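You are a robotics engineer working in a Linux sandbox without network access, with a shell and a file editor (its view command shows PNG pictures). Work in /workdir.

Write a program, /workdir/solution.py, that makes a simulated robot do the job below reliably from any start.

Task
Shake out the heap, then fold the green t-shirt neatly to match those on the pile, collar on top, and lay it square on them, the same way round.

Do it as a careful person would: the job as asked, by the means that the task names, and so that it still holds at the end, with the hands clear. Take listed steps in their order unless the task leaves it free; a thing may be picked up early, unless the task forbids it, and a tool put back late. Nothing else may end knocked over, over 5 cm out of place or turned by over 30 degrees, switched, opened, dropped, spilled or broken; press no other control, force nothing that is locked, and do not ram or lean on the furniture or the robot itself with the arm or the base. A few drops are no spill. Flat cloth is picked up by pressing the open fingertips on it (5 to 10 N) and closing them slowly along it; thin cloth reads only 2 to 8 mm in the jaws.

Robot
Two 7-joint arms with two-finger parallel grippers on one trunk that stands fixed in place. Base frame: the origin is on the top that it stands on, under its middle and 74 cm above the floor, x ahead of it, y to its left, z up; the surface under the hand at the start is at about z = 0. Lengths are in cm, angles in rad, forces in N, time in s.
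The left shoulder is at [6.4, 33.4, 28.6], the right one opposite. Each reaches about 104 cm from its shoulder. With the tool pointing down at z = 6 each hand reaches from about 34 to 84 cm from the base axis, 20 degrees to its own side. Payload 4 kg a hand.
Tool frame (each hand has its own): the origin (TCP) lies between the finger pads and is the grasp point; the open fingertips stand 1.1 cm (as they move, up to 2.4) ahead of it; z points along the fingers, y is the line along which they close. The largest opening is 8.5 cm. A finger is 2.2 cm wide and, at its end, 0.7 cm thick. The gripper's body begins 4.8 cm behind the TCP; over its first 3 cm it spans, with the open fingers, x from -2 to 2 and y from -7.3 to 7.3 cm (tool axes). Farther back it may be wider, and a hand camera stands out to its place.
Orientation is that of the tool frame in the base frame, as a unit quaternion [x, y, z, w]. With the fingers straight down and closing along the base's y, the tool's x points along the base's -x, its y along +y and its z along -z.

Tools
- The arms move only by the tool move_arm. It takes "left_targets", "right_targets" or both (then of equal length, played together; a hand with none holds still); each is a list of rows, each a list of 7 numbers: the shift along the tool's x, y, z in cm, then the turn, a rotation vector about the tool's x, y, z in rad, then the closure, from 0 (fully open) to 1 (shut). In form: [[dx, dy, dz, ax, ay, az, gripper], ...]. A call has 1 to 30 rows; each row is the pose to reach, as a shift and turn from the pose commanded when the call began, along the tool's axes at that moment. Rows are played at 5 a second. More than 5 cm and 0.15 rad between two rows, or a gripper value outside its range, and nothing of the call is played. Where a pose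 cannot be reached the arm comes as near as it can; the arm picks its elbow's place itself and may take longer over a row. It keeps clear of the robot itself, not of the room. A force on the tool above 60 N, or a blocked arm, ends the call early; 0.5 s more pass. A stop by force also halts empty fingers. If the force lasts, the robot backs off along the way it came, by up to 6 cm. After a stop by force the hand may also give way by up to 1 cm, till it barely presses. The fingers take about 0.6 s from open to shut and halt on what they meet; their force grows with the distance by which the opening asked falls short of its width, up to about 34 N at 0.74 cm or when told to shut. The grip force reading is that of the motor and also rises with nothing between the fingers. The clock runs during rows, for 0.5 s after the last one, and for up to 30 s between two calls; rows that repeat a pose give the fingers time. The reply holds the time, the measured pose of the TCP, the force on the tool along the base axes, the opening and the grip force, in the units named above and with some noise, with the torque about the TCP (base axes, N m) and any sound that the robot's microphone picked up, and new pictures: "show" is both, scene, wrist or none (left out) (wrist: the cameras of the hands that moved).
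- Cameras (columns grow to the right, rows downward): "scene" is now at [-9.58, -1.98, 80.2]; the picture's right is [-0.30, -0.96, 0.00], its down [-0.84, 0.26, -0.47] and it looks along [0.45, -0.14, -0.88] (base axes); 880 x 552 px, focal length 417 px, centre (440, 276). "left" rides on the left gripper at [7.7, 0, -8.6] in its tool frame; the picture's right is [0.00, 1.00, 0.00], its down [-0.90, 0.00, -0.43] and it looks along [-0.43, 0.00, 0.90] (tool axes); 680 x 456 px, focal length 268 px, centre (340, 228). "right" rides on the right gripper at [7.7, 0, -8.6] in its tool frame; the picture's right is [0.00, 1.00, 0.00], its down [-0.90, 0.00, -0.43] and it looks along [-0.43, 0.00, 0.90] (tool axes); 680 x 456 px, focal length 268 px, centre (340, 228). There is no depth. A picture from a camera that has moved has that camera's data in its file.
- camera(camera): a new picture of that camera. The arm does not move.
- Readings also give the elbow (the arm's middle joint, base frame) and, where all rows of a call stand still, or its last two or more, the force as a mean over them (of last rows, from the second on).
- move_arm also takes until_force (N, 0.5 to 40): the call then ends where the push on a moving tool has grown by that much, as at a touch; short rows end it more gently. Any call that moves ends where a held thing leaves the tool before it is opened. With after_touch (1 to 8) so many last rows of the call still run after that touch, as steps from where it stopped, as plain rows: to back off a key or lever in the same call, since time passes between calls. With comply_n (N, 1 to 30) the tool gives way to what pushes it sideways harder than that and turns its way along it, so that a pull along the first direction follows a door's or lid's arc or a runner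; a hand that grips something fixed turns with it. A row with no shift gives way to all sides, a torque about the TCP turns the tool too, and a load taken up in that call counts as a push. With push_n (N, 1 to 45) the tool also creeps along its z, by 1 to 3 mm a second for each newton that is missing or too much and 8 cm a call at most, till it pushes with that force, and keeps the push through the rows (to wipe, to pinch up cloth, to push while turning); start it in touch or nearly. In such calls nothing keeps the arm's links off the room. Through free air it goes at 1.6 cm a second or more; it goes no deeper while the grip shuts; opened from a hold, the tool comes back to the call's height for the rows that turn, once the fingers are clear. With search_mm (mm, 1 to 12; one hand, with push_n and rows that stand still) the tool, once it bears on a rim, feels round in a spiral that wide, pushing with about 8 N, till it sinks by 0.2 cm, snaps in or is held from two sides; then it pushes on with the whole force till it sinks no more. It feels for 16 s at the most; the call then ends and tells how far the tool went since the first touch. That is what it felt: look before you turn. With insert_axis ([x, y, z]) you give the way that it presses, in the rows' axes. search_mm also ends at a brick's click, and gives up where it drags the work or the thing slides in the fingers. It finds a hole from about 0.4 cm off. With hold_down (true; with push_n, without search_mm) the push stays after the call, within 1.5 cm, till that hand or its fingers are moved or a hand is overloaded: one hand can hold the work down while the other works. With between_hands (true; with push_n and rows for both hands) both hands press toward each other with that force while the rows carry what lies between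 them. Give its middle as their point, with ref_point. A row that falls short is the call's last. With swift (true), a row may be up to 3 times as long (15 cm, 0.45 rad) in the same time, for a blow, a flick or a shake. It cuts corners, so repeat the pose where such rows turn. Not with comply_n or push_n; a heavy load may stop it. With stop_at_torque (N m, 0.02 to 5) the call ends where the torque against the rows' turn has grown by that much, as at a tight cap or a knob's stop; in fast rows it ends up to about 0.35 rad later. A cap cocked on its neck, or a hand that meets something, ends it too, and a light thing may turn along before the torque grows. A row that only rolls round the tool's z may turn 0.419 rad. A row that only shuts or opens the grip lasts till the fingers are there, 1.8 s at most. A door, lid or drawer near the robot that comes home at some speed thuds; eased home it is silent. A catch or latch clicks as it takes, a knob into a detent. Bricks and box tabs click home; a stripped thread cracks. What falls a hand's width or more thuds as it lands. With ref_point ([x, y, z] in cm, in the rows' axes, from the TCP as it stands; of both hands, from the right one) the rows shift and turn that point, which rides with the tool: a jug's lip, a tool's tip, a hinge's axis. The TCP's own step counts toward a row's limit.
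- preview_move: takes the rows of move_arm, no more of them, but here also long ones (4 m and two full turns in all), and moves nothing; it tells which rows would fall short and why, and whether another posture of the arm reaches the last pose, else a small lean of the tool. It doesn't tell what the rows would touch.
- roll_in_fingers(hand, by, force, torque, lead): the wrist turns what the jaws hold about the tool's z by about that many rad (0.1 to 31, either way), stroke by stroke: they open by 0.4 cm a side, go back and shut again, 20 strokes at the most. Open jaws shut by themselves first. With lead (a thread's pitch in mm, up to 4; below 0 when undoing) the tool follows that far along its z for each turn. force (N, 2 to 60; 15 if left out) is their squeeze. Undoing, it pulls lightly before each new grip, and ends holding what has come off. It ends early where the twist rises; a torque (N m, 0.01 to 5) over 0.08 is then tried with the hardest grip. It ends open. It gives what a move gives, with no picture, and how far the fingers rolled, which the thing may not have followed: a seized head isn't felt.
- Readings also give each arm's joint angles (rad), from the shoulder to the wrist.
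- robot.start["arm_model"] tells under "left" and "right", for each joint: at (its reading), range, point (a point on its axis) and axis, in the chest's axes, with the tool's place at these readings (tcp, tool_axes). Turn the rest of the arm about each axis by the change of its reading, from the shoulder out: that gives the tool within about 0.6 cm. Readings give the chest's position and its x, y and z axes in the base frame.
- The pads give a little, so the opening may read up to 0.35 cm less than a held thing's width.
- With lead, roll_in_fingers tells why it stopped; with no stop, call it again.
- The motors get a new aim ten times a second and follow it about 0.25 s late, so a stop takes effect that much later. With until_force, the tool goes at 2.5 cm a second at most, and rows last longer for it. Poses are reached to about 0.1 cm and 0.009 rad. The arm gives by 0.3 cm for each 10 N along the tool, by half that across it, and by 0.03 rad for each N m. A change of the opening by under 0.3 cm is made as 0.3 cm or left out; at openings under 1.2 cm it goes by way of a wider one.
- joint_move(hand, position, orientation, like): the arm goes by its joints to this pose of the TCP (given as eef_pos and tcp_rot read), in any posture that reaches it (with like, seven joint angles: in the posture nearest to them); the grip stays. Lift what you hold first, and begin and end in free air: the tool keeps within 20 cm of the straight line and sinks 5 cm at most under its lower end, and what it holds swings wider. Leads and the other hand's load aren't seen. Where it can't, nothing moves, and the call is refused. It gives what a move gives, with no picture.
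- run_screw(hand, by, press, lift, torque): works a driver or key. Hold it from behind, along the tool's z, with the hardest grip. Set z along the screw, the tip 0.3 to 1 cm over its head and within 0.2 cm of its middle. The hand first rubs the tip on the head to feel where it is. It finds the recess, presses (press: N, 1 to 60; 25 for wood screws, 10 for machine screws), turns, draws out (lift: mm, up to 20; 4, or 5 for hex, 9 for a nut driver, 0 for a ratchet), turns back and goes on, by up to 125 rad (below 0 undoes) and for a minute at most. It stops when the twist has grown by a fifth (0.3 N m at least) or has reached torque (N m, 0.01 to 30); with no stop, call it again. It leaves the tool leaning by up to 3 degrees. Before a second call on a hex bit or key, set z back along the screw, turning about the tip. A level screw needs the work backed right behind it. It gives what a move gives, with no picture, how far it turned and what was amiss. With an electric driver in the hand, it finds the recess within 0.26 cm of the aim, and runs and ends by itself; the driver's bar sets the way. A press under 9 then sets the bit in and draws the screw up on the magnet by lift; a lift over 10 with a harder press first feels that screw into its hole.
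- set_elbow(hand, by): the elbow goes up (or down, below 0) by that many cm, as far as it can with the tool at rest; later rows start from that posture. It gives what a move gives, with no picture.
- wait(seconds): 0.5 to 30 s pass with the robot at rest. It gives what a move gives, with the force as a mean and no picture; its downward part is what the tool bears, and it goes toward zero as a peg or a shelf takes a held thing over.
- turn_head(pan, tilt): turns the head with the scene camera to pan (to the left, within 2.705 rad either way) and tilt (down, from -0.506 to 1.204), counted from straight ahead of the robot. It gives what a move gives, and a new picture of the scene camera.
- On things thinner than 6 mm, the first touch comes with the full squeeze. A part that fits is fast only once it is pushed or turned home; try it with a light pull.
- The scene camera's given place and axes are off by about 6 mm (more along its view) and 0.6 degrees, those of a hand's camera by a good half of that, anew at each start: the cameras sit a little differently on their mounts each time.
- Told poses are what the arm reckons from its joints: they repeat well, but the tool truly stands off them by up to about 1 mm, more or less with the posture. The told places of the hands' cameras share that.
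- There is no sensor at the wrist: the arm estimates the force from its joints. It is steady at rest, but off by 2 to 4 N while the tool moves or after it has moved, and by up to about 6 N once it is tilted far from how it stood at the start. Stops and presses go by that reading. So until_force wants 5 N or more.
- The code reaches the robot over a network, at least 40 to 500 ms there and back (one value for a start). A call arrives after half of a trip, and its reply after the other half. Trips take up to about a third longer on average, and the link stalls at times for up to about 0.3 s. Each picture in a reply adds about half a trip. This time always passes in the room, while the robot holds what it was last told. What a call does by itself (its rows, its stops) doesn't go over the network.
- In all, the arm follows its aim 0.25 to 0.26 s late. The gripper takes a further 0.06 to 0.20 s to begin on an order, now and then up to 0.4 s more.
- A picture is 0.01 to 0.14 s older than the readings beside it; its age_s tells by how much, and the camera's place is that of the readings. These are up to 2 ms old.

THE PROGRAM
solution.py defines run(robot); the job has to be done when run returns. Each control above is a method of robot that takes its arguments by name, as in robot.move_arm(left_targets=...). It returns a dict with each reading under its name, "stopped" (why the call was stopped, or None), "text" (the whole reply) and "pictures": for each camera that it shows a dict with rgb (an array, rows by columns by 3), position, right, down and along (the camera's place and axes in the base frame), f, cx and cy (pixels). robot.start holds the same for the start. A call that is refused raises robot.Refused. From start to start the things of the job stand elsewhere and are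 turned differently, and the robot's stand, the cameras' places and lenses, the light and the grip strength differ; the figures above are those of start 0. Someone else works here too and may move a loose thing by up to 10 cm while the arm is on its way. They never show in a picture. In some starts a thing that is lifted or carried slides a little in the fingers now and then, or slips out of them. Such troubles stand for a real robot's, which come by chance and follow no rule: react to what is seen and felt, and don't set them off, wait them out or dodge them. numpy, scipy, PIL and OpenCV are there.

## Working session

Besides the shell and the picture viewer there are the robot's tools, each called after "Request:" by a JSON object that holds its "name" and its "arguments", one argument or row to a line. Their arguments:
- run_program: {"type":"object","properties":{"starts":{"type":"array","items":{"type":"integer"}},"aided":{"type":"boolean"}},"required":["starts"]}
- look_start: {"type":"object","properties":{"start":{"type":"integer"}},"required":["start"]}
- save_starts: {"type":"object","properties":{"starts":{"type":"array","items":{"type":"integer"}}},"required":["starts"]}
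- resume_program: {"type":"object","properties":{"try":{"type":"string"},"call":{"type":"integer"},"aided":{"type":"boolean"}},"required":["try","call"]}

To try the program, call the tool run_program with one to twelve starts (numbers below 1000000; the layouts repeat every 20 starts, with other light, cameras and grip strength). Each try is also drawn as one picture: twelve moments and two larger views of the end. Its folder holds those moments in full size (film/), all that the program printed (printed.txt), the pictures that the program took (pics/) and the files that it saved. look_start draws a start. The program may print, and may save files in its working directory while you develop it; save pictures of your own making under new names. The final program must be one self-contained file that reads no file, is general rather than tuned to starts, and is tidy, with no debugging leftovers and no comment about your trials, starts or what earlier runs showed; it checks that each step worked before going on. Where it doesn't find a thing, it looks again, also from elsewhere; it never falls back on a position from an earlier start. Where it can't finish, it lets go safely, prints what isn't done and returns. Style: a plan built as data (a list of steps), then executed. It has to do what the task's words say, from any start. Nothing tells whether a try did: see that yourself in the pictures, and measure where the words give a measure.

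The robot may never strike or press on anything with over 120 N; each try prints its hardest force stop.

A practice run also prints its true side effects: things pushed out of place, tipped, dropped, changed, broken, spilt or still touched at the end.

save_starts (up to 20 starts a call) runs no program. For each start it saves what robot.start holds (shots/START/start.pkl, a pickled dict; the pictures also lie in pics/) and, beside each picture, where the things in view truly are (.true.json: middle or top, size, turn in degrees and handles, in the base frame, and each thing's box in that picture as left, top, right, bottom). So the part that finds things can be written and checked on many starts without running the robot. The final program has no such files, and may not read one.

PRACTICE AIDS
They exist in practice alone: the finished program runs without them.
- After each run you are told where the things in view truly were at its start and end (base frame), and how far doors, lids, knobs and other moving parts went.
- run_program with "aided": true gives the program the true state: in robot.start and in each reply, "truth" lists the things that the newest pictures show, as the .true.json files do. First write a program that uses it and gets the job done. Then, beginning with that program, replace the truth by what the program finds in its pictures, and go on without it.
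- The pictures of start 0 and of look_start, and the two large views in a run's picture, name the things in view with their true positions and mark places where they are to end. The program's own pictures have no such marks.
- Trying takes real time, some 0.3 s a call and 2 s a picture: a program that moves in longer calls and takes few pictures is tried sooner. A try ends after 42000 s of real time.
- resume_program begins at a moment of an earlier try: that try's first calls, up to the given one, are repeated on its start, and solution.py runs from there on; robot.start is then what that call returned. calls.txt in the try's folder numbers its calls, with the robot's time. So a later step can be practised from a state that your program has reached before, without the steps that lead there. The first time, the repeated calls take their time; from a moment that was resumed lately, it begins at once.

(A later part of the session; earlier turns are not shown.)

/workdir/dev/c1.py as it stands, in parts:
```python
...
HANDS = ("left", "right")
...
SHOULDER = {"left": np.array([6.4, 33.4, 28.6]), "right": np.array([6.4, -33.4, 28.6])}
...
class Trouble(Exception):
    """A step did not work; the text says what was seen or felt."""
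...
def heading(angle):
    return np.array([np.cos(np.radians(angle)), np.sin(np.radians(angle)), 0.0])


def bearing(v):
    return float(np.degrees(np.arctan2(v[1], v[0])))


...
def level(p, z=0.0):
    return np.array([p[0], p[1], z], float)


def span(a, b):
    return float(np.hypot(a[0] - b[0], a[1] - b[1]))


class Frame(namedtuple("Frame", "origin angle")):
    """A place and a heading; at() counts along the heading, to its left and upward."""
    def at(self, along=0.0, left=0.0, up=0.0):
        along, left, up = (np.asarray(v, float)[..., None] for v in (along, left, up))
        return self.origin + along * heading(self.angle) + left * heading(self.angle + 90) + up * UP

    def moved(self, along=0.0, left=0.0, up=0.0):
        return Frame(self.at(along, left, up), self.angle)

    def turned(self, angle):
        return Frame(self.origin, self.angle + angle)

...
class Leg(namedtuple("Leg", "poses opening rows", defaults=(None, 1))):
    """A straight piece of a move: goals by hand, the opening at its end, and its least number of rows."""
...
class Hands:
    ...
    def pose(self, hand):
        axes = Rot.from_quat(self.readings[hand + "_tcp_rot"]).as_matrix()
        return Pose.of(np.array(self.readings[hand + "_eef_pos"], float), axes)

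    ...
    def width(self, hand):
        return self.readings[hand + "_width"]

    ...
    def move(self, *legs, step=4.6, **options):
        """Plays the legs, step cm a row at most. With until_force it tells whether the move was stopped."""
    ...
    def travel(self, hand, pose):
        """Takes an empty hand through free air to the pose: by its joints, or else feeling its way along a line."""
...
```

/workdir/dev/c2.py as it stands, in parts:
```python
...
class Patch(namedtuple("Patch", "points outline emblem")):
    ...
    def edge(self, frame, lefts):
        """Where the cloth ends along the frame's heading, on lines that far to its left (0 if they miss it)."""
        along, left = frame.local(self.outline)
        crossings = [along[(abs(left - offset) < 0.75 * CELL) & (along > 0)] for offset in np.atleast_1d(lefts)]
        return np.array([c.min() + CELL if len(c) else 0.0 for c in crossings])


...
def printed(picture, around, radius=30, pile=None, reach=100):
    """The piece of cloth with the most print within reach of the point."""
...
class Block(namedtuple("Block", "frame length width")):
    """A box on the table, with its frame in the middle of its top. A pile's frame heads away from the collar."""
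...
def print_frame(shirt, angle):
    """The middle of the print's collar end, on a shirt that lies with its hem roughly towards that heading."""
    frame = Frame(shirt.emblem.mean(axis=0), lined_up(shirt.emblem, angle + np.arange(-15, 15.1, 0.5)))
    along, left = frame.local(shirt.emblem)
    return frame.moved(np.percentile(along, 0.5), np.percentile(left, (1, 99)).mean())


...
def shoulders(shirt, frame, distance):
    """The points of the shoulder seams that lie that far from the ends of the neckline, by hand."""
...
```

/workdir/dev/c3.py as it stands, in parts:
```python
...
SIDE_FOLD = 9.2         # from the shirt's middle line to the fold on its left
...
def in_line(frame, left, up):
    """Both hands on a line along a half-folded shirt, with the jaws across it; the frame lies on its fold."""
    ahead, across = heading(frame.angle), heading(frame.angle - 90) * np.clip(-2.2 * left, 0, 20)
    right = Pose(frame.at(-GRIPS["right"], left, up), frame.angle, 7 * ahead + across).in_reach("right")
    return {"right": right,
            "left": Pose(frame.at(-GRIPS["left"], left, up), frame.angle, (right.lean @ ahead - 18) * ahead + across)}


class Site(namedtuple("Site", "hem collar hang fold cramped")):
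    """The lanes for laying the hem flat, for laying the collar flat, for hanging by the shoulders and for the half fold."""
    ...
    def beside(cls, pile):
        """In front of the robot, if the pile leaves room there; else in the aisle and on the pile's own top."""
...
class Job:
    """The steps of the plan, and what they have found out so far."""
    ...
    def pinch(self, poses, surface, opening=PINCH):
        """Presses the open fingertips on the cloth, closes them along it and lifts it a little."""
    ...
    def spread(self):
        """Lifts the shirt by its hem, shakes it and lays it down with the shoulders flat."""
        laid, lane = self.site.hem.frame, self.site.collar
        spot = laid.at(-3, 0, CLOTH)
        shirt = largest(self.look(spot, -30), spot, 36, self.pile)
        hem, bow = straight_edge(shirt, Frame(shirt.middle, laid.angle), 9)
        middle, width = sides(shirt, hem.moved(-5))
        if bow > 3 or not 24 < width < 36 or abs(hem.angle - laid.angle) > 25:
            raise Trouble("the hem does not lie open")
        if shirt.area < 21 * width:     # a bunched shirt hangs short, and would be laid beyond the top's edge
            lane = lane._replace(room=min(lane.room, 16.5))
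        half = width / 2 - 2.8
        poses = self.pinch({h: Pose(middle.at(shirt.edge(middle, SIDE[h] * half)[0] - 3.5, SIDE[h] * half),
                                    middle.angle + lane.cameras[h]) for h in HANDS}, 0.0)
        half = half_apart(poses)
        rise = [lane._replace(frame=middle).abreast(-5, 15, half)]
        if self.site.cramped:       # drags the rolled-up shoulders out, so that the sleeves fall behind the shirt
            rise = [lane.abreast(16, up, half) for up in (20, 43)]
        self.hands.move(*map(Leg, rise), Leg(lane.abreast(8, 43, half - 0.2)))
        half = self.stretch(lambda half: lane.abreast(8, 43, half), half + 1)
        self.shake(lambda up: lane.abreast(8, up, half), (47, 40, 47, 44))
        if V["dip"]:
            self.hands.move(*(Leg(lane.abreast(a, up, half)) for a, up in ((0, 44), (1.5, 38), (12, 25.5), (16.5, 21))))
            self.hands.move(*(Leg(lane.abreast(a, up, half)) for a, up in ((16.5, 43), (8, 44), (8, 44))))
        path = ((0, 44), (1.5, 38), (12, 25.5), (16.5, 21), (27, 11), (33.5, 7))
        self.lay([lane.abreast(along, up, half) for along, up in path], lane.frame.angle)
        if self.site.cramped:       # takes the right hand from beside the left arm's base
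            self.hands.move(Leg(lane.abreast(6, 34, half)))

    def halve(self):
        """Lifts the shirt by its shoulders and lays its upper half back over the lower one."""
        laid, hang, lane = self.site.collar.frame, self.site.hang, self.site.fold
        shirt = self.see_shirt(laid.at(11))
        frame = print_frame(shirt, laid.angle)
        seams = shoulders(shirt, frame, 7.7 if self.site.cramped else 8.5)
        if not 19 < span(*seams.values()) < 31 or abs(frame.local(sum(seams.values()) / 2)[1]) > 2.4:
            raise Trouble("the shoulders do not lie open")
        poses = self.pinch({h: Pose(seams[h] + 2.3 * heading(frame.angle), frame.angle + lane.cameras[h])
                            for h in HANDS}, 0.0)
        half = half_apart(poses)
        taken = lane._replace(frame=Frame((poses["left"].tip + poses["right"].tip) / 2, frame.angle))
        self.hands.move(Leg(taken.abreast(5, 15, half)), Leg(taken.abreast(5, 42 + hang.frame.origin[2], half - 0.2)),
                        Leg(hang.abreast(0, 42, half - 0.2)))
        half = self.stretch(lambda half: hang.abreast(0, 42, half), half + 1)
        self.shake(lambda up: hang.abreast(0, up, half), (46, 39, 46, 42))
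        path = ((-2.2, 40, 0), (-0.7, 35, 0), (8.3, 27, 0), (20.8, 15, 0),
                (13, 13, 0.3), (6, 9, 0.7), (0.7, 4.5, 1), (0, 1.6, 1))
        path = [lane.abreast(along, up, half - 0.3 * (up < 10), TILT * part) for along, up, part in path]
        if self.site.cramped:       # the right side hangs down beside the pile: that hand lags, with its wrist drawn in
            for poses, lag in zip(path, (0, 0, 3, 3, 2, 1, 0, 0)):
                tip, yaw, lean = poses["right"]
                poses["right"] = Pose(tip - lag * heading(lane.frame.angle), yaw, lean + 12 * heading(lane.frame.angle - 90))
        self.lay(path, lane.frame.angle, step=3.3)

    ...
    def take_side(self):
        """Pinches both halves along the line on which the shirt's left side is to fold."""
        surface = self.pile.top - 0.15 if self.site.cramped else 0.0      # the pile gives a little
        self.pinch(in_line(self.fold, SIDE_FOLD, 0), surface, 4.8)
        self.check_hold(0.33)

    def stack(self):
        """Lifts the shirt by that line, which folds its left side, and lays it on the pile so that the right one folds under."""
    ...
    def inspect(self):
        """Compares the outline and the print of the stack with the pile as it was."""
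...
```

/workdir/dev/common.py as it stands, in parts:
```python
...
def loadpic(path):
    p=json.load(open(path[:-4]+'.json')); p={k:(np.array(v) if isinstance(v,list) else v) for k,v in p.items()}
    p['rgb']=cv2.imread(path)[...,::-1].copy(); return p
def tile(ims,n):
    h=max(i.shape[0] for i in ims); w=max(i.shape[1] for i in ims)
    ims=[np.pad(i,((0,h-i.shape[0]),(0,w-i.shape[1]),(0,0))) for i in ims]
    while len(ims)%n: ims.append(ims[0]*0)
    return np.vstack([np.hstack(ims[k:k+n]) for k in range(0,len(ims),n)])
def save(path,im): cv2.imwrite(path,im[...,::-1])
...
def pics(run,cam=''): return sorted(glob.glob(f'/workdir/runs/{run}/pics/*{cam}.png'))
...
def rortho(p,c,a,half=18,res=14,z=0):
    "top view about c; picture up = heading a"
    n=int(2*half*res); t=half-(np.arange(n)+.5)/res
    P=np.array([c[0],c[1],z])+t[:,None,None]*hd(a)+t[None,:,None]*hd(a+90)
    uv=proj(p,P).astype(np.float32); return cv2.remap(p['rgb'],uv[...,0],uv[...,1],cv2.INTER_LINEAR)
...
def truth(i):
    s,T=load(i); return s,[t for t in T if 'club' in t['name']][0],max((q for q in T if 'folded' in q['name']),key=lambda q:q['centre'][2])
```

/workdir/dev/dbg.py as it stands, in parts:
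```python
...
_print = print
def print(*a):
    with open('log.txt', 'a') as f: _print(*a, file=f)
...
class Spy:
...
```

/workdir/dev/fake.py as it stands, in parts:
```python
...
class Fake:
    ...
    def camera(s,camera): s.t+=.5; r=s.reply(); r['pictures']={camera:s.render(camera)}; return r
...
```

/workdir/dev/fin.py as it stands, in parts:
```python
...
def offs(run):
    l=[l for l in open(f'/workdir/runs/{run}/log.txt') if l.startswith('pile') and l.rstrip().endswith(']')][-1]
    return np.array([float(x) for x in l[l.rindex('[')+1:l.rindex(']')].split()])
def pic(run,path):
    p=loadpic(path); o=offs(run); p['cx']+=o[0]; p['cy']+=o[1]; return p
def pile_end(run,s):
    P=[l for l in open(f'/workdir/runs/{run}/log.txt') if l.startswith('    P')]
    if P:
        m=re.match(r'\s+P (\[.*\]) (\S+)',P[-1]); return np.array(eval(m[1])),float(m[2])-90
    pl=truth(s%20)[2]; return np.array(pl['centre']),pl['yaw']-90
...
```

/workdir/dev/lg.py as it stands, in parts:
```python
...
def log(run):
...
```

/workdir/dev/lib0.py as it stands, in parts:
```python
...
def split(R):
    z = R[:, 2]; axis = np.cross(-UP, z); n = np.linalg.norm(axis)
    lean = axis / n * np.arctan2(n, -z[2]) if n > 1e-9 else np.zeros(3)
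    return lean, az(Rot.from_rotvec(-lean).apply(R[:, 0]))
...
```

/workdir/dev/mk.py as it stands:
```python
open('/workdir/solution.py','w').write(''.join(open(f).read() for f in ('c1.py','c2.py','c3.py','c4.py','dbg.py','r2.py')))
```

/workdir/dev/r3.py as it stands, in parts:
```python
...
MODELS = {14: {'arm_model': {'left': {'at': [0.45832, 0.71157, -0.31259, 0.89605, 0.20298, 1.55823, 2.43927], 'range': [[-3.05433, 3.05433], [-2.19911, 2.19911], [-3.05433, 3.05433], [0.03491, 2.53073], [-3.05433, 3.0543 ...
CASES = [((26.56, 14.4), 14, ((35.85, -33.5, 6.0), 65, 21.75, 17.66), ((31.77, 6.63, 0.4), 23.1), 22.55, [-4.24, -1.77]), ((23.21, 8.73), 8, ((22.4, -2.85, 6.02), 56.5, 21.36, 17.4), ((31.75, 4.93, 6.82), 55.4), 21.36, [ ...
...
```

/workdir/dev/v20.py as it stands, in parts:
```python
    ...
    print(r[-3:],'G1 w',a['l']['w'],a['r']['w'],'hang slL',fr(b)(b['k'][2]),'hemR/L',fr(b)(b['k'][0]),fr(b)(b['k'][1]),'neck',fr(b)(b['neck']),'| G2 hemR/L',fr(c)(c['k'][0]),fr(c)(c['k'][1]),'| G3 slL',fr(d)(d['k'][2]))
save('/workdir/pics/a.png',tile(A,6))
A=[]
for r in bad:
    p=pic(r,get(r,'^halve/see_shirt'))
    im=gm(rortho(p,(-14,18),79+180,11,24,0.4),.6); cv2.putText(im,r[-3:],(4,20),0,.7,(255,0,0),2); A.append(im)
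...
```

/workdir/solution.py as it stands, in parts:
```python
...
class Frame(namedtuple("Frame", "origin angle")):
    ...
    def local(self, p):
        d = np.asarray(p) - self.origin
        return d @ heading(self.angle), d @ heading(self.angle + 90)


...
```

```bash
cd /workdir/dev
python3 - <<'E'
import re
s=open('c3.py').read()
i=s.index('        if V["dip"]:'); j=s.index('        path = ((0, 44), (1.5, 38)')
open('c3.py','w').write(s[:i]+s[j:])
E
cp c3.py c3_019.py
cat > mk4.py <<'E'
import re,sys
from numpy import array
models=open('r3.py').read().split('\n')[1]
cases=[]
for run in ('019_start368','019_start328','019_start288','019_start364','018_start228','018_start184','018_start248'):
    T=open(f'/workdir/runs/{run}/log.txt').read()
    m=re.findall(r'pile is Block\(frame=Frame\(origin=array\((\[.*?\])\), angle=(.*?)\), length=(.*?), width=(.*?)\)',T)[-1]
    f=re.findall(r'half-folded Frame\(origin=array\((\[.*?\])\), angle=(.*?)\) length (\S+)',T)[-1]
    off=[float(x) for x in re.findall(r'pile seen \[.*?\] \[(.*?)\]',T)[-1].split()]
    t=re.findall(r'#(\d+) take_side/pinch/travel.*\n    l p=(\[.*?\])',T)[-1]
    print(run,t)
    cases.append((eval(t[1]),int(run.split('start')[1])%20,(eval(m[0]),*map(float,m[1:])),(eval(f[0]),float(f[1])),float(f[2]),off,run))
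src=''.join(open(f).read() for f in ('c1.py','c2.py','c3.py','c4.py','dbg.py'))
open('/workdir/solution.py','w').write(src+models+f'\nCASES = {cases!r}\n'+open('r4.py').read())
E
cat > r4.py <<'E'
V = dict(limit=1e9, opening=6.2, depth=0.0, again=0, full=0)
def run(robot):
    import traceback
    np.set_printoptions(precision=2, suppress=True, legacy="1.25")
    try:
        _, lay, pile, fold, length, off, name = min(CASES, key=lambda c: span(c[0], robot.start["left_eef_pos"]))
        spy = Spy(robot); spy.__dict__["start"] = {**MODELS[lay], **robot.start}
        job = Job(spy)
        job.pile = Block(Frame(np.array(pile[0]), pile[1]), *pile[2:]); job.site = Site.beside(job.pile)
        job.fold, job.length, job.camera_offset = Frame(np.array(fold[0]), fold[1]), length, np.array(off)
        job.hands.opening = {h: 3.5 for h in HANDS}
        print("pile seen", job.camera_offset, job.camera_offset)
        _print(name, V)
        poses = job.pinch(in_line(job.fold, SIDE_FOLD, 0), job.pile.top - V["depth"], V["opening"])
        _print("widths", [job.hands.width(h) for h in HANDS])
        if V["full"]:
            job.stack(); job.inspect()
        else:
            job.hands.move(Leg(in_line(job.fold, SIDE_FOLD - 3, 14)), Leg(in_line(job.fold, SIDE_FOLD - 10, 26)))
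            r = job.robot.camera(camera="scene")
            _print([(t["own_corners"]) for t in r["truth"] if "club" in t["name"]], job.hands.pose("right").tip)
    except Exception:
        _print("FAILED", traceback.format_exc())
E
python3 mk4.py
```

```text
019_start368 ('62', '[25.93, 10.75, 29.23]')
019_start328 ('71', '[24.67, 11.83, 29.27]')
019_start288 ('62', '[27.67, 10.64, 29.39]')
019_start364 ('60', '[23.54, 5.32, 29.08]')
018_start228 ('60', '[25.59, 10.46, 29.13]')
018_start184 ('60', '[24.75, 4.58, 29.03]')
018_start248 ('60', '[27.3, 10.81, 29.07]')
```

Request:
{"name": "resume_program", "arguments": {
  "try": "019_start368",
  "call": 62,
  "aided": true
}}

```text
start 368: the program ran to its end; ended at 210 s after 0 calls; force stops 0; side effects: none; picture: runs/020_start368/film.png
truly, at the start (base frame, cm): green club t-shirt middle [-0.8, 15.7, 3.4], its own corners (two of the hem, then the upper outer ends) [[5.2, 21.0, 0.1], [0.1, 15.9, 0.1], [-10.4, 20.9, 0.1], [8.1, 12.7, 0.1]], the middle of its top edge [-9.3, 12.5, 0.8], 20% lying open; folded green t-shirt middle [22.3, -3.0, 5.2], turned 146.0 degrees; folded green t-shirt middle [21.8, -4.2, 3.1], turned 147.0 degrees; folded green t-shirt middle [22.6, -4.1, 1.0], turned 144.0 degrees
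truly, at the end (base frame, cm): green club t-shirt middle [25.5, -4.8, 4.9], its own corners (two of the hem, then the upper outer ends) [[31.8, -17.1, 0.1], [9.3, -4.9, 5.2], [10.5, 6.6, 1.8], [39.9, -16.3, 2.6]], the middle of its top edge [19.4, -13.6, 6.4], 45% lying open; folded green t-shirt middle [22.3, -3.0, 5.2], turned 146.0 degrees; folded green t-shirt middle [21.8, -4.2, 3.1], turned 147.0 degrees; folded green t-shirt middle [22.6, -4.1, 1.0], turned 144.0 degrees
FAILED Traceback (most recent call last):
  File "solution.py", line 942, in run
    spy = Spy(robot); spy.__dict__["start"] = {**MODELS[lay], **robot.start}
                                                 ^^^^^^
NameError: name 'MODELS' is not defined
```

```bash
cd /workdir/dev
sed -i "s/^models=.*/models=[l for l in open('r3.py') if l.startswith('MODELS')][0]/" mk4.py; python3 mk4.py >/dev/null
python3 -c "
import runpy; g=runpy.run_path('/workdir/solution.py'); print(list(g['MODELS']), len(g['CASES']), g['V'])"; tail -28 /workdir/solution.py | cut -c1-150
```

```text
[14, 8, 4] 7 {'limit': 1000000000.0, 'opening': 6.2, 'depth': 0.0, 'again': 0, 'full': 0}
            return r
        return call
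MODELS = {14: {'arm_model': {'left': {'at': [0.45832, 0.71157, -0.31259, 0.89605, 0.20298, 1.55823, 2.43927], 'range': [[-3.05433, 3.05433], [-2.19911

CASES = [([25.93, 10.75, 29.23], 8, ([22.42, -2.82, 6.17], 56.0, 21.39381730076444, 17.447213825984953), ([32.37, 3.71, 6.97], 56.39579429793625), 22.
V = dict(limit=1e9, opening=6.2, depth=0.0, again=0, full=0)
def run(robot):
    import traceback
    np.set_printoptions(precision=2, suppress=True, legacy="1.25")
    try:
        _, lay, pile, fold, length, off, name = min(CASES, key=lambda c: span(c[0], robot.start["left_eef_pos"]))
        spy = Spy(robot); spy.__dict__["start"] = {**MODELS[lay], **robot.start}
        job = Job(spy)
        job.pile = Block(Frame(np.array(pile[0]), pile[1]), *pile[2:]); job.site = Site.beside(job.pile)
        job.fold, job.length, job.camera_offset = Frame(np.array(fold[0]), fold[1]), length, np.array(off)
        job.hands.opening = {h: 3.5 for h in HANDS}
        print("pile seen", job.camera_offset, job.camera_offset)
        _print(name, V)
        poses = job.pinch(in_line(job.fold, SIDE_FOLD, 0), job.pile.top - V["depth"], V["opening"])
        _print("widths", [job.hands.width(h) for h in HANDS])
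        if V["full"]:
            job.stack(); job.inspect()
        else:
            job.hands.move(Leg(in_line(job.fold, SIDE_FOLD - 3, 14)), Leg(in_line(job.fold, SIDE_FOLD - 10, 26)))
            r = job.robot.camera(camera="scene")
            _print([(t["own_corners"]) for t in r["truth"] if "club" in t["name"]], job.hands.pose("right").tip)
    except Exception:
        _print("FAILED", traceback.format_exc())
```

Request:
{"name": "resume_program", "arguments": {
  "try": "019_start368",
  "call": 62,
  "aided": true
}}

```text
start 368: the program ran to its end; ended at 217 s after 4 calls; force stops 0; side effects: ts shirt is still touched; picture: runs/021_start368/film.png
truly, at the start (base frame, cm): green club t-shirt middle [-0.8, 15.7, 3.4], its own corners (two of the hem, then the upper outer ends) [[5.2, 21.0, 0.1], [0.1, 15.9, 0.1], [-10.4, 20.9, 0.1], [8.1, 12.7, 0.1]], the middle of its top edge [-9.3, 12.5, 0.8], 20% lying open; folded green t-shirt middle [22.3, -3.0, 5.2], turned 146.0 degrees; folded green t-shirt middle [21.8, -4.2, 3.1], turned 147.0 degrees; folded green t-shirt middle [22.6, -4.1, 1.0], turned 144.0 degrees
truly, at the end (base frame, cm): green club t-shirt middle [28.1, -5.2, 22.4], its own corners (two of the hem, then the upper outer ends) [[21.5, -8.7, 9.3], [22.6, -9.7, 25.4], [23.1, -3.8, 21.7], [29.8, -11.0, 3.2]], the middle of its top edge [20.1, -13.9, 26.7], 12% lying open; folded green t-shirt middle [22.3, -3.0, 5.2], turned 146.0 degrees; folded green t-shirt middle [21.8, -4.2, 3.1], turned 147.0 degrees; folded green t-shirt middle [22.6, -4.1, 1.0], turned 144.0 degrees
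019_start368 {'limit': 1000000000.0, 'opening': 6.2, 'depth': 0.0, 'again': 0, 'full': 0}
widths [0.71, 0.43]
[[[21.5, -8.4, 9.4], [22.5, -9.7, 25.4], [22.9, -3.8, 21.7], [29.8, -11.0, 3.2]]] [24.59 -9.34 33.  ]
```

```bash
cd /workdir/dev; sed -i 's/full=0/full=1/' r4.py; python3 mk4.py > /dev/null
cat > k21.py <<'E'
from fin import *
import glob,runpy
G=runpy.run_path('/workdir/solution.py')
np.set_printoptions(precision=1,suppress=True,floatmode='fixed',sign=' ')
for r in sorted(glob.glob('/workdir/runs/01[789]_*')):
    r=os.path.basename(r); T=open(f'/workdir/runs/{r}/log.txt').read()
    m=re.findall(r'print Frame\(origin=array\((\[.*?\])\), angle=(.*?)\)\nshoulders .*?array\((\[.*?\])\).*?array\((\[.*?\])\)',T)[0]
    f=G['Frame'](np.array(eval(m[0])),float(m[1]))
    print(f'{r:13} angle {f.angle:5.1f} L',np.array(f.local(np.array(eval(m[2])))),'R',np.array(f.local(np.array(eval(m[3])))))
E
python3 k21.py
```

```text
017_start104  angle  71.7 L [-6.2 11.1] R [ -5.0 -12.1]
017_start108  angle  73.7 L [-7.4 10.9] R [ -4.4 -12.8]
017_start124  angle  71.7 L [-6.1 11.3] R [ -4.5 -12.2]
017_start128  angle  71.7 L [-7.2 10.1] R [ -4.0 -13.0]
017_start144  angle  73.7 L [-6.5 10.7] R [ -3.7 -12.8]
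017_start148  angle  77.7 L [-6.9 10.8] R [ -5.0 -12.6]
017_start164  angle  74.2 L [-7.0 10.7] R [ -4.9 -14.2]
017_start168  angle  76.7 L [-5.4 11.1] R [ -4.9 -12.5]
017_start24   angle  73.7 L [-6.6 11.1] R [ -5.7 -11.8]
017_start28   angle  74.2 L [-6.8 10.8] R [ -4.9 -12.8]
018_start184  angle  67.2 L [-5.7 12.2] R [ -4.6 -11.5]
018_start188  angle  78.7 L [-6.7 10.6] R [ -5.1 -13.6]
018_start204  angle  75.2 L [-6.2 10.9] R [ -5.1 -12.0]
018_start208  angle  83.2 L [-5.3 16.0] R [-5.5 -4.6]
018_start224  angle  76.2 L [-6.0 11.2] R [ -3.7 -16.3]
018_start228  angle  71.7 L [-6.7 10.8] R [ -4.9 -12.0]
018_start244  angle  79.7 L [-6.5 11.1] R [ -5.1 -14.5]
018_start248  angle  71.7 L [-5.5 12.8] R [ -5.4 -11.2]
018_start264  angle  72.7 L [-7.3 10.0] R [ -5.3 -13.0]
018_start268  angle  71.7 L [-7.1 10.6] R [ -4.3 -12.5]
019_start284  angle  72.7 L [-7.4 11.0] R [ -5.7 -12.1]
019_start288  angle  71.7 L [-5.7 12.1] R [ -6.3 -10.9]
019_start304  angle  74.2 L [-7.5 10.5] R [ -5.3 -11.8]
019_start308  angle  71.7 L [-6.3 11.8] R [ -5.1 -11.6]
019_start324  angle  71.7 L [-6.8 10.6] R [ -4.5 -14.1]
019_start328  angle  74.2 L [-7.3 10.7] R [ -4.7 -13.1]
019_start344  angle  64.2 L [-6.9 11.5] R [ -4.4 -12.1]
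019_start348  angle  71.7 L [-7.0 10.8] R [ -5.4 -12.5]
019_start364  angle  66.7 L [-7.0 11.5] R [ -4.9 -11.8]
019_start368  angle  69.2 L [-6.3 11.3] R [ -5.2 -11.9]
019_start384  angle  70.2 L [-7.5 12.4] R [ -4.6 -12.1]
019_start388  angle  77.2 L [-6.5 10.6] R [ -4.2 -12.7]
```

Request:
{"name": "resume_program", "arguments": {
  "try": "019_start368",
  "call": 62,
  "aided": true
}}

```text
start 368: the program ran to its end; ended at 241 s after 10 calls; force stops 0; side effects: none; picture: runs/022_start368/film.png
truly, at the start (base frame, cm): green club t-shirt middle [-0.8, 15.7, 3.4], its own corners (two of the hem, then the upper outer ends) [[5.2, 21.0, 0.1], [0.1, 15.9, 0.1], [-10.4, 20.9, 0.1], [8.1, 12.7, 0.1]], the middle of its top edge [-9.3, 12.5, 0.8], 20% lying open; folded green t-shirt middle [22.3, -3.0, 5.2], turned 146.0 degrees; folded green t-shirt middle [21.8, -4.2, 3.1], turned 147.0 degrees; folded green t-shirt middle [22.6, -4.1, 1.0], turned 144.0 degrees
truly, at the end (base frame, cm): green club t-shirt middle [23.0, -1.9, 7.8], its own corners (two of the hem, then the upper outer ends) [[19.2, -7.5, 6.7], [19.6, -5.7, 7.6], [22.6, -3.8, 7.3], [17.7, -2.7, 6.3]], the middle of its top edge [14.5, -11.4, 6.4], 29% lying open; folded green t-shirt middle [22.3, -3.0, 5.2], turned 146.0 degrees; folded green t-shirt middle [21.8, -4.2, 3.1], turned 147.0 degrees; folded green t-shirt middle [22.6, -4.1, 1.0], turned 144.0 degrees
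019_start368 {'limit': 1000000000.0, 'opening': 6.2, 'depth': 0.0, 'again': 0, 'full': 1}
widths [0.71, 0.43]
```

```bash
cd /workdir/dev; ls /workdir/runs/022_start368 /workdir/runs/022_start368/pics; cat ev.py
```

```text
/workdir/runs/022_start368:
calls.txt
film
film.png
log.txt
pics
printed.txt
solution.py

/workdir/runs/022_start368/pics:
090_left.json
090_left.png
090_right.json
090_right.png
090_scene.json
090_scene.png
091_left.json
091_left.png
091_right.json
091_right.png
091_scene.json
091_scene.png
092_left.json
092_left.png
092_right.json
092_right.png
092_scene.json
092_scene.png
093_left.json
093_left.png
093_right.json
093_right.png
093_scene.json
093_scene.png
098_right.json
098_right.png
from fin import *
exec(open('c1.py').read()+open('c2.py').read())
np.set_printoptions(precision=1,suppress=True)
def camoff(run,s):
    R=[p for p in pics(run,'right') if not os.path.basename(p).startswith('000')]
    pl=truth(s%20)[2]
    P=[loadpic(p) for p in R[:4]]
    spot=printed(P[0],np.array([*pl['centre'][:2],5.])).emblem.mean(0)
    return locate_print(P[1:4],spot)[1],R
def ev(pre,S,moved={},out='a',res=12,n=4):
    ims=[]
    for s in S:
        run=f'{pre}_start{s}'; off,R=camoff(run,s); pl=truth(s%20)[2]
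        x,y,yaw=moved.get(s,(*pl['centre'][:2],pl['yaw'])); c=np.array([x,y,5.2]); a=yaw-90
        p=loadpic(R[-1]); p['cx']+=off[0]; p['cy']+=off[1]
        F=Frame(level(c,7.6),a); st=printed(p,F.origin,reach=13); em=print_frame(st,a)
        E={k:st.edge(F.turned(t),np.arange(-w,w+.1,.5)) for k,t,w in(('fold',0,7),('collar',180,7),('L',90,8),('R',270,8))}
        half=dict(fold=11.45,collar=11.45,L=9.45,R=9.45)
        med={k:np.median(v) for k,v in E.items()}; med['collar']=np.percentile(E['collar'],90)
        print(s,f"size {med['fold']+med['collar']:.1f}x{med['L']+med['R']:.1f}",' '.join(f"{k} {med[k]-half[k]:+.1f}(max{E[k].max()-half[k]:+.1f})" for k in E),f'print aside {F.local(em.origin)[1]:+.1f} turn {em.angle-a:+.0f}')
        im=gm(rortho(p,c,a+180,15,res,7.6),.6)
        Q=[rpx(c+x*hd(a)+y*hd(a+90),c,a+180,15,res) for x,y in((11.45,9.45),(11.45,-9.45),(-11.45,-9.45),(-11.45,9.45))]
        cv2.polylines(im,[np.array(Q)],True,(255,0,0),1); cv2.putText(im,str(s),(4,20),0,.7,(255,0,0),2); ims.append(im)
    save(f'/workdir/pics/{out}.png',tile(ims,n)); print('saved')
if __name__=='__main__': ev('016',range(60,72),{64:(16.6,-9.8,138),68:(22.8,-3.5,143)})
```

```bash
cd /workdir/dev; cat > k22.py <<'E'
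from ev import *
import sys
def one(run,src,s,label):
    off=offs(src); pl=truth(s%20)[2]; c,a=pile_end(run,s)
    p=loadpic(pics(run,'right')[-1]); p['cx']+=off[0]; p['cy']+=off[1]
    F=Frame(level(c,7.6),a); st=printed(p,F.origin,reach=13); em=print_frame(st,a)
    E={k:st.edge(F.turned(t),np.arange(-w,w+.1,.5)) for k,t,w in(('fold',0,7),('collar',180,7),('L',90,8),('R',270,8))}
    half=dict(fold=11.45,collar=11.45,L=9.45,R=9.45)
    med={k:np.median(v) for k,v in E.items()}; med['collar']=np.percentile(E['collar'],90)
    print(label,f"size {med['fold']+med['collar']:.1f}x{med['L']+med['R']:.1f}",' '.join(f"{k} {med[k]-half[k]:+.1f}(max{E[k].max()-half[k]:+.1f})" for k in E),f'print aside {F.local(em.origin)[1]:+.1f} turn {em.angle-a:+.0f}')
    im=gm(rortho(p,c,a+180,16,14,7.6),.6)
    Q=[rpx(c+x*hd(a)+y*hd(a+90),c,a+180,16,14) for x,y in((11.45,9.45),(11.45,-9.45),(-11.45,-9.45),(-11.45,9.45))]
    cv2.polylines(im,[np.array(Q)],True,(255,0,0),1); cv2.putText(im,label,(4,20),0,.7,(255,0,0),2); return im
save('/workdir/pics/a.png',tile([one('019_start368','019_start368',368,'4.8'),one('022_start368','019_start368',368,'6.2')],2))
E
python3 k22.py
```

```text
4.8 size 24.4x18.5 fold +1.5(max+2.8) collar +0.1(max+0.5) L -0.0(max+0.3) R -0.4(max-0.1) print aside -0.2 turn -0
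6.2 size 23.3x18.8 fold +0.1(max+1.1) collar +0.3(max+0.9) L +0.3(max+0.6) R -0.4(max-0.2) print aside +0.3 turn -3
```

View /workdir/pics/a.png

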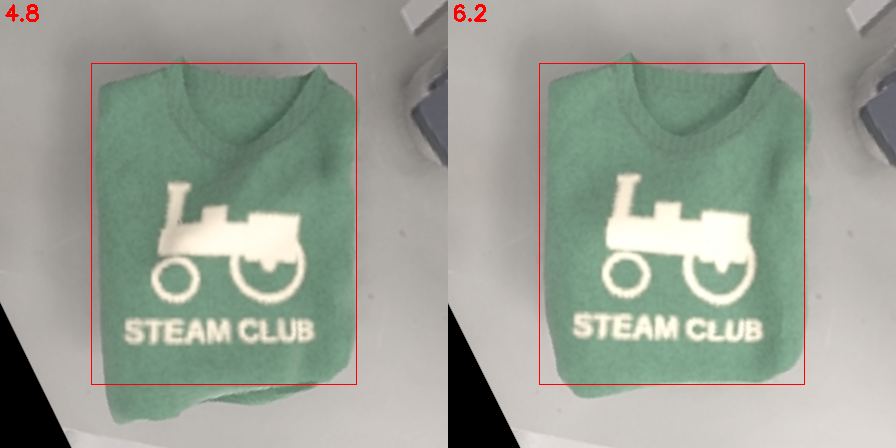

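```bash
cd /workdir/dev
python3 - <<'E'
s=open('c3.py').read()
old='''        surface = self.pile.top - 0.15 if self.site.cramped else 0.0      # the pile gives a little
        self.pinch(in_line(self.fold, SIDE_FOLD, 0), surface, 4.8)
'''
new='''        surface, opening = (self.pile.top, 6.2) if self.site.cramped else (0.0, 4.8)    # cloth gathers less on cloth
        self.pinch(in_line(self.fold, SIDE_FOLD, 0), surface, opening)
'''
assert old in s; s=s.replace(old,new)
old='''            raise Trouble("the shoulders do not lie open")
'''
new=old+'''        if self.site.cramped and frame.local(seams["left"])[1] > 11.2:      # keeps a turned-back sleeve out of the jaws
            seams["left"] = shoulders(shirt, frame, 5.7)["left"]
'''
assert old in s; s=s.replace(old,new)
open('c3.py','w').write(s)
E
cat dry.sh; timeout 500 bash dry.sh 4 8 0 2>&1 | tail -20
```

```text
python3 mk.py; python3 fake.py "$@" 2>&1 | awk '/^#/{c=$1" "$2; next} /^=====|FAILED|Error|Trouble|File|Could not|Not done|lies folded/{print} /^    !/{print c, $0}' | cut -c1-330
===== 4
#50 halve/pinch     ! row 8/10 gap 1.9 Lcam-Rcam
#51 halve     ! row 15/19 gap 0.9 Lcam-Rcam
#52 halve/stretch     ! row 0/3 gap 2.0 Lcam-Rcam
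#54 halve/lay     ! @right row 4/27 short 0.6 p=[ 25. -25.  48.] q=[ 0.97 -0.09  0.31  1.41  0.18  2.04  1.84]
#54 halve/lay     ! row 26/27 gap 0.3 Lcam-Rcam
#55 halve/lay     ! row 6/7 gap 0.3 Lcam-Rcam
#63 stack     ! row 8/16 gap 1.6 Lwrist-Rcam
#64 stack     ! row 8/9 gap 1.9 Lwrist-Rcam
#65 stack/lay     ! row 0/12 gap 2.0 Lwrist-Rcam
#66 stack/lay     ! row 6/7 gap 1.7 Lwrist-Rcam
#67 inspect     ! row 0/3 gap 1.7 Lwrist-Rcam
The shirt lies folded on the pile.
===== 8
#51 halve     ! row 14/18 gap 1.2 Lcam-Rcam
#54 halve/lay     ! row 24/27 gap 0.5 Lcam-Rcam
#55 halve/lay     ! row 6/7 gap 0.5 Lcam-Rcam
The shirt lies folded on the pile.
===== 0
The shirt lies folded on the pile.
```

```bash
cd /workdir/dev; cat > k23.py <<'E'
from ev import *
import glob
A=[]
for r in ('018_start184','018_start248','019_start288','019_start308','019_start344','019_start364','019_start368','019_start384','017_start124','018_start224'):
    p=pic(r,get(r,'^halve/see_shirt')); T=open(f'/workdir/runs/{r}/log.txt').read()
    m=re.findall(r'pile is Block\(frame=Frame\(origin=array\((\[.*?\])\), angle=(.*?)\), length=(.*?), width=(.*?)\)',T)[0]
    pile=Block(Frame(np.array(eval(m[0])),float(m[1])),float(m[2]),float(m[3]))
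    AISLE=Frame(np.zeros(3),bearing(SHOULDER['left'])); laid=AISLE.moved(9,3)
    sh=printed(p,level(laid.at(11),.4),36,pile); f=print_frame(sh,laid.angle)
    im=gm(rortho(p,(0,18),79+180,24,7,0.4),.6)
    for d,col in((7.7,(255,0,0)),(5.7,(0,0,255))):
        q=shoulders(sh,f,d)['left']; print(r,d,np.array(f.local(q)))
        c=Frame(q+2.3*heading(f.angle),f.angle)
        cv2.polylines(im,[np.array([rpx(c.at(x,y),(0,18),79+180,24,7) for x,y in((1.6,1.1),(1.6,-1.1),(-1.6,-1.1),(-1.6,1.1))])],True,col,1)
    cv2.putText(im,r[-3:],(4,20),0,.7,(255,0,0),2); A.append(im[:280])
save('/workdir/pics/a.png',tile(A,5))
E
python3 k23.py
```

```text
018_start184 7.7 [-5.7 12.2]
018_start184 5.7 [-6.2 10.4]
018_start248 7.7 [-5.5 12.8]
018_start248 5.7 [-6.1 10.7]
019_start288 7.7 [-5.7 12.1]
019_start288 5.7 [-6.7 10. ]
019_start308 7.7 [-6.3 11.8]
019_start308 5.7 [-7.1  9.8]
019_start344 7.7 [-7.  11.5]
019_start344 5.7 [-7.5  9.5]
019_start364 7.7 [-6.9 11.5]
019_start364 5.7 [-7.6  9.5]
019_start368 7.7 [-6.3 11.3]
019_start368 5.7 [-7.1  9.5]
019_start384 7.7 [-7.5 12.4]
019_start384 5.7 [-7.9 10.5]
017_start124 7.7 [-6.2 11.3]
017_start124 5.7 [-7.   9.3]
018_start224 7.7 [-6.  11.2]
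018_start224 5.7 [-6.7  9.2]
```

View /workdir/pics/a.png

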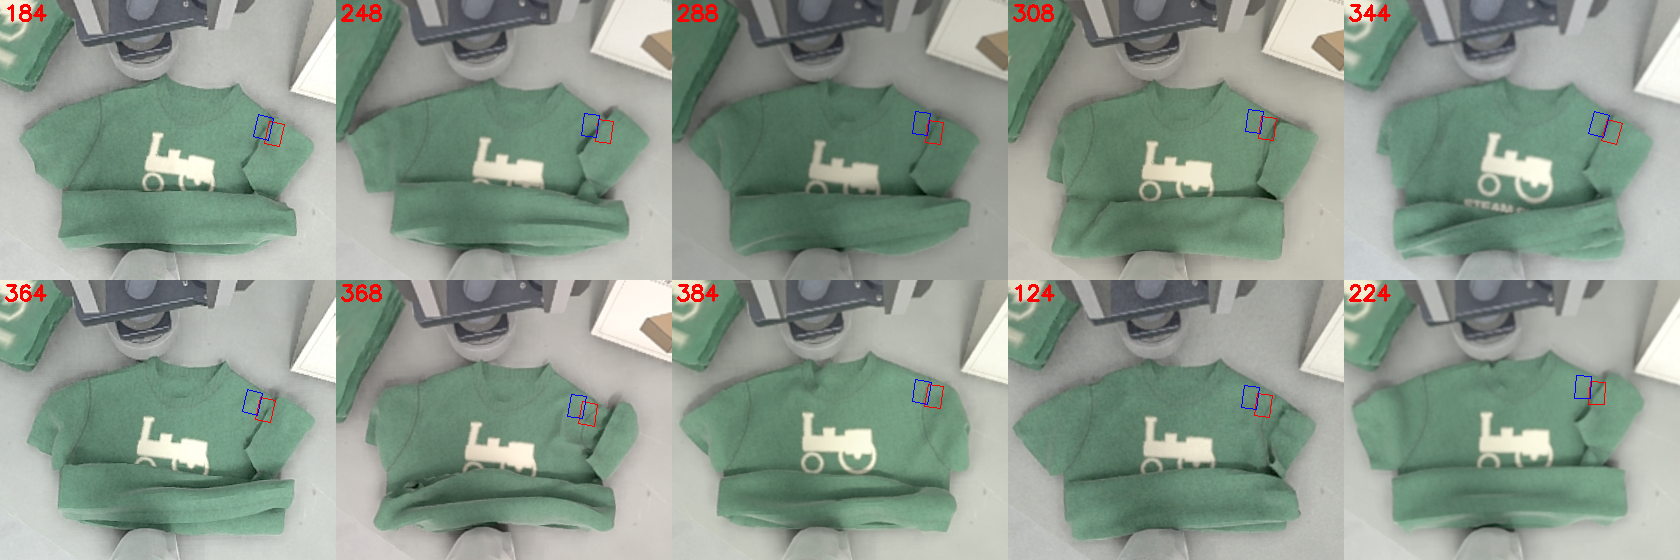

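```bash
cd /workdir/dev; cat > k24.py <<'E'
from fin import *
import glob
for r in sorted(glob.glob('/workdir/runs/01[23789]_*')+glob.glob('/workdir/runs/00[89]_*')):
    r=os.path.basename(r); s=int(r.split('start')[1])
    if s%20 not in(4,8): continue
    try: L=log(r)
    except Exception: continue
    H=[e for e in L if e['tag'].startswith('halve') and 'l' in e and 'r' in e and 'see' not in e['tag']]
    T=open(f'/workdir/runs/{r}/log.txt').read()
    print(f'{r:13}',[(e['tag'][6:9],round(float(np.linalg.norm((e['l']['p']-e['r']['p'])[:2])),1)) for e in H][1:8], set(x[:110] for x in re.findall(r'^    ! (.*)',T,re.M) if 'clear' in x or 'short' in x))
E
python3 k24.py | cut -c1-300; grep -n "cam" fake.py | head
```

```text
012_start4    [('pin', 23.4), ('', 22.9), ('str', 27.4), ('sha', 26.5), ('rel', 25.3), ('rel', 25.3)] set()
012_start8    [('pin', 22.8), ('', 22.4), ('str', 26.9), ('sha', 26.0), ('rel', 24.7), ('rel', 25.0)] set()
013_start4    [('pin', 23.5), ('', 22.7), ('str', 25.5), ('sha', 25.5), ('lay', 24.6), ('lay', 24.4)] set()
013_start8    [('pin', 24.6), ('', 24.2), ('str', 26.6), ('sha', 26.6), ('lay', 25.5), ('lay', 25.6)] set()
017_start104  [('pin', 23.2), ('', 22.8), ('str', 25.2), ('sha', 25.3), ('lay', 24.0), ('lay', 24.3)] {'right hand out of reach, approached as far as the arm can: row 2 (row 2: the arm would meet the other arm; sho'}
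017_start108  [('pin', 23.9), ('', 23.4), ('str', 25.8), ('sha', 25.9), ('lay', 24.9), ('lay', 24.9)] set()
017_start124  [('pin', 23.6), ('', 22.9), ('str', 25.5), ('sha', 25.5), ('lay', 24.6), ('lay', 24.6)] set()
017_start128  [('pin', 23.4), ('', 23.2), ('str', 25.3), ('sha', 25.4), ('lay', 24.2), ('lay', 24.3)] set()
017_start144  [('pin', 23.7), ('', 23.0), ('str', 25.8), ('sha', 25.8), ('lay', 24.7), ('lay', 24.8)] set()
017_start148  [('pin', 23.4), ('', 22.9), ('str', 25.4), ('sha', 25.4), ('lay', 24.2), ('lay', 24.4)] set()
017_start164  [('pin', 25.0), ('', 24.6), ('str', 27.1), ('sha', 27.0), ('lay', 25.8), ('lay', 26.0)] set()
017_start168  [('pin', 23.6), ('', 23.0), ('str', 25.5), ('sha', 25.5), ('lay', 24.3), ('lay', 24.5)] set()
017_start24   [('pin', 22.8), ('', 22.6), ('str', 24.8), ('sha', 24.8), ('lay', 24.3), ('lay', 24.0)] set()
017_start28   [('pin', 23.7), ('', 23.2), ('str', 25.6), ('sha', 25.7), ('lay', 24.6), ('lay', 24.6)] {'right hand out of reach, approached as far as the arm can: row 2 (row 2: the arm would meet the other arm; sho'}
018_start184  [('pin', 23.5), ('', 23.1), ('str', 25.7), ('sha', 25.6), ('lay', 24.6), ('lay', 24.7)] set()
018_start188  [('pin', 24.2), ('', 24.0), ('str', 26.2), ('sha', 26.2), ('lay', 24.9), ('lay', 25.2)] set()
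018_start204  [('pin', 23.1), ('', 22.5), ('str', 24.9), ('sha', 24.8), ('lay', 23.7), ('lay', 23.9)] set()
018_start208  [('pin', 20.6), ('', 20.0), ('str', 22.7), ('sha', 22.5), ('lay', 21.6), ('lay', 21.5)] set()
018_start224  [('pin', 27.5), ('', 26.9), ('str', 29.6), ('sha', 29.5), ('lay', 28.4), ('lay', 28.5)] set()
018_start228  [('pin', 22.9), ('', 22.4), ('str', 24.7), ('sha', 24.8), ('lay', 24.0), ('lay', 23.9)] set()
018_start244  [('pin', 25.6), ('', 25.1), ('str', 27.6), ('sha', 27.7), ('lay', 26.7), ('lay', 26.6)] set()
018_start248  [('pin', 24.0), ('', 23.4), ('str', 25.9), ('sha', 26.1), ('lay', 25.1), ('lay', 24.9)] set()
018_start264  [('pin', 23.2), ('', 22.8), ('str', 25.0), ('sha', 25.2), ('lay', 24.0), ('lay', 24.0)] set()
018_start268  [('pin', 23.3), ('', 22.8), ('str', 25.2), ('sha', 25.2), ('lay', 24.4), ('lay', 24.4)] set()
019_start284  [('pin', 23.0), ('', 22.9), ('str', 25.2), ('sha', 25.2), ('lay', 24.5), ('lay', 24.1)] set()
019_start288  [('pin', 23.6), ('', 22.6), ('str', 25.0), ('sha', 25.0), ('lay', 24.1), ('lay', 24.0)] set()
019_start304  [('pin', 22.4), ('', 22.0), ('str', 24.4), ('sha', 24.3), ('lay', 23.4), ('lay', 23.5)] set()
019_start308  [('pin', 23.4), ('', 23.0), ('str', 25.4), ('sha', 25.5), ('lay', 24.3), ('lay', 24.5)] set()
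019_start324  [('pin', 24.9), ('', 24.5), ('str', 26.8), ('sha', 26.8), ('lay', 25.7), ('lay', 26.0)] set()
019_start328  [('pin', 23.8), ('', 23.5), ('str', 25.8), ('sha', 25.9), ('lay', 24.9), ('lay', 25.0)] set()
019_start344  [('pin', 24.2), ('', 23.4), ('str', 25.8), ('sha', 25.9), ('lay', 25.0), ('lay', 24.8)] set()
019_start348  [('pin', 23.3), ('', 22.5), ('str', 25.2), ('sha', 25.3), ('lay', 24.4), ('lay', 24.3)] set()
019_start364  [('pin', 23.7), ('', 22.6), ('str', 25.5), ('sha', 25.4), ('lay', 24.4), ('lay', 24.4)] set()
019_start368  [('pin', 23.1), ('', 22.8), ('str', 24.9), ('sha', 25.2), ('lay', 24.4), ('lay', 24.2)] set()
019_start384  [('pin', 24.6), ('', 24.1), ('str', 26.4), ('sha', 26.7), ('lay', 25.8), ('lay', 25.7)] set()
019_start388  [('pin', 23.4), ('', 22.8), ('str', 25.3), ('sha', 25.4), ('lay', 24.4), ('lay', 24.4)] set()
9:    return {'base':(P[0]*[1,1,0],P[1],4.7),'upper':(P[1],P[3],4.7),'fore':(P[3],P[5],4.2),'wrist':(P[5],p-8*z,4.0),'fing':(p-5*z,p+1.5*z,1.6),'link':(p-5.5*z-4.3*y,p-5.5*z+4.3*y,2),'cam':(p-9.5*z,p-9.5*z+7.7*x,2.6),'vis':(p-18*z+5*x-3*y,p-18*z+5*x+3*y,2.2)}
20:            if a in('wrist','link','cam','vis'):
54:    def camera(s,camera): s.t+=.5; r=s.reply(); r['pictures']={camera:s.render(camera)}; return r
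55:    def turn_head(s,pan,tilt): s.t+=1.5; return s.camera('scene')
56:    def render(s,cam):
57:        p=dict(s.start['pictures'][cam])
58:        if cam!='scene':
59:            t,R,_,_=s.A[cam].fk(s.q[cam]); p.update(position=t+R@[7.7,0,-8.6],right=R@[0,1,0],down=R@[-.9026,0,-.4305],along=R@[-.4305,0,.9026])
```

```bash
cd /workdir/dev; sed -i 's/frame.local(seams\["left"\])\[1\] > 11.2:/frame.local(seams["left"])[1] > 11.1:/' c3.py
timeout 400 bash dry.sh 4 8 2>&1 | grep -v '  !'
cat c1.py c2.py c3.py c4.py > /workdir/solution.py; cp /workdir/solution.py final_023.py
grep -n 'V\[\|open(\|Spy\|truth' /workdir/solution.py; python3 -m py_compile /workdir/solution.py && echo ok; diff final_016.py final_023.py
```

```text
===== 4
The shirt lies folded on the pile.
===== 8
The shirt lies folded on the pile.
ok
291a292,296
> def outlines(mask, radius):
>     """The outlines of a mask whose gaps have been closed by a disc of that radius."""
>     return cv2.findContours(cv2.morphologyEx(mask, cv2.MORPH_CLOSE, disc(radius)), cv2.RETR_EXTERNAL, cv2.CHAIN_APPROX_NONE)[0]
> 
> 
335,336c340
<     for contour in cv2.findContours(cv2.morphologyEx(cloth, cv2.MORPH_CLOSE, disc(0.6)),
<                                     cv2.RETR_EXTERNAL, cv2.CHAIN_APPROX_NONE)[0]:
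---
>     for contour in outlines(cloth, 0.6):
342c346,347
<             found.append(Patch(grid[inside > 0], grid[contour[:, 0, 1], contour[:, 0, 0]], grid[emblem]))
---
>             rim = max(outlines(inside, 1.2), key=len)       # bridges lettering that reaches the edge
>             found.append(Patch(grid[inside > 0], grid[rim[:, 0, 1], rim[:, 0, 0]], grid[emblem]))
547c552
<         fold = Lane(pile.frame.moved(7.3 - pile.length / 2, -3), 21, inward)
---
>         fold = Lane(pile.frame.moved(6.2 - pile.length / 2, -4.5), 21, inward)
551c556
<                    Lane(fold.frame.moved(10, 4), 0, inward), fold, True)
---
>                    Lane(fold.frame.moved(11, 4), 0, inward), fold, True)
599c604
<     def clearance(self, pose):
---
>     def clearance(self, pose, mast_margin=-0.5):
601c606
<         return min(off_mast(points) - 0.7, self.pile.distance(points).min())
---
>         return min(off_mast(points) - mast_margin, self.pile.distance(points).min())
610c615
<             crowding = max(0.0, 1.2 - self.clearance(pose)) + max(0.0, abs(pose.roll(hand)) - 165) + max(0.0, swing - 143) / 10
---
>             crowding = max(0.0, 1.2 - self.clearance(pose, 0.7)) + max(0.0, abs(pose.roll(hand)) - 165) + max(0.0, swing - 143) / 10
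743c748
<         middle, width = sides(shirt, hem.moved(-6))
---
>         middle, width = sides(shirt, hem.moved(-5))
752c757,760
<         self.hands.move(Leg(lane._replace(frame=middle).abreast(-4, 15, half)), Leg(lane.abreast(8, 43, half - 0.2)))
---
>         rise = [lane._replace(frame=middle).abreast(-5, 15, half)]
>         if self.site.cramped:       # drags the rolled-up shoulders out, so that the sleeves fall behind the shirt
>             rise = [lane.abreast(16, up, half) for up in (20, 43)]
>         self.hands.move(*map(Leg, rise), Leg(lane.abreast(8, 43, half - 0.2)))
756a765,766
>         if self.site.cramped:       # takes the right hand from beside the left arm's base
>             self.hands.move(Leg(lane.abreast(6, 34, half)))
764c774
<         if not 19 < span(*seams.values()) < 31:
---
>         if not 19 < span(*seams.values()) < 31 or abs(frame.local(sum(seams.values()) / 2)[1]) > 2.4:
765a776,777
>         if self.site.cramped and frame.local(seams["left"])[1] > 11.1:      # keeps a turned-back sleeve out of the jaws
>             seams["left"] = shoulders(shirt, frame, 5.7)["left"]
777,779c789,792
<         if self.site.cramped:       # keeps the right wrist over the shirt, as there may be no room beyond the pile
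<             for poses in path:
<                 poses["right"] = poses["right"]._replace(lean=poses["right"].lean + 12 * heading(lane.frame.angle - 90))
---
>         if self.site.cramped:       # the right side hangs down beside the pile: that hand lags, with its wrist drawn in
>             for poses, lag in zip(path, (0, 0, 3, 3, 2, 1, 0, 0)):
>                 tip, yaw, lean = poses["right"]
>                 poses["right"] = Pose(tip - lag * heading(lane.frame.angle), yaw, lean + 12 * heading(lane.frame.angle - 90))
802c815
<         surface, opening = (self.pile.top, 5.6) if self.site.cramped else (0.0, 4.8)
---
>         surface, opening = (self.pile.top, 6.2) if self.site.cramped else (0.0, 4.8)    # cloth gathers less on cloth
```

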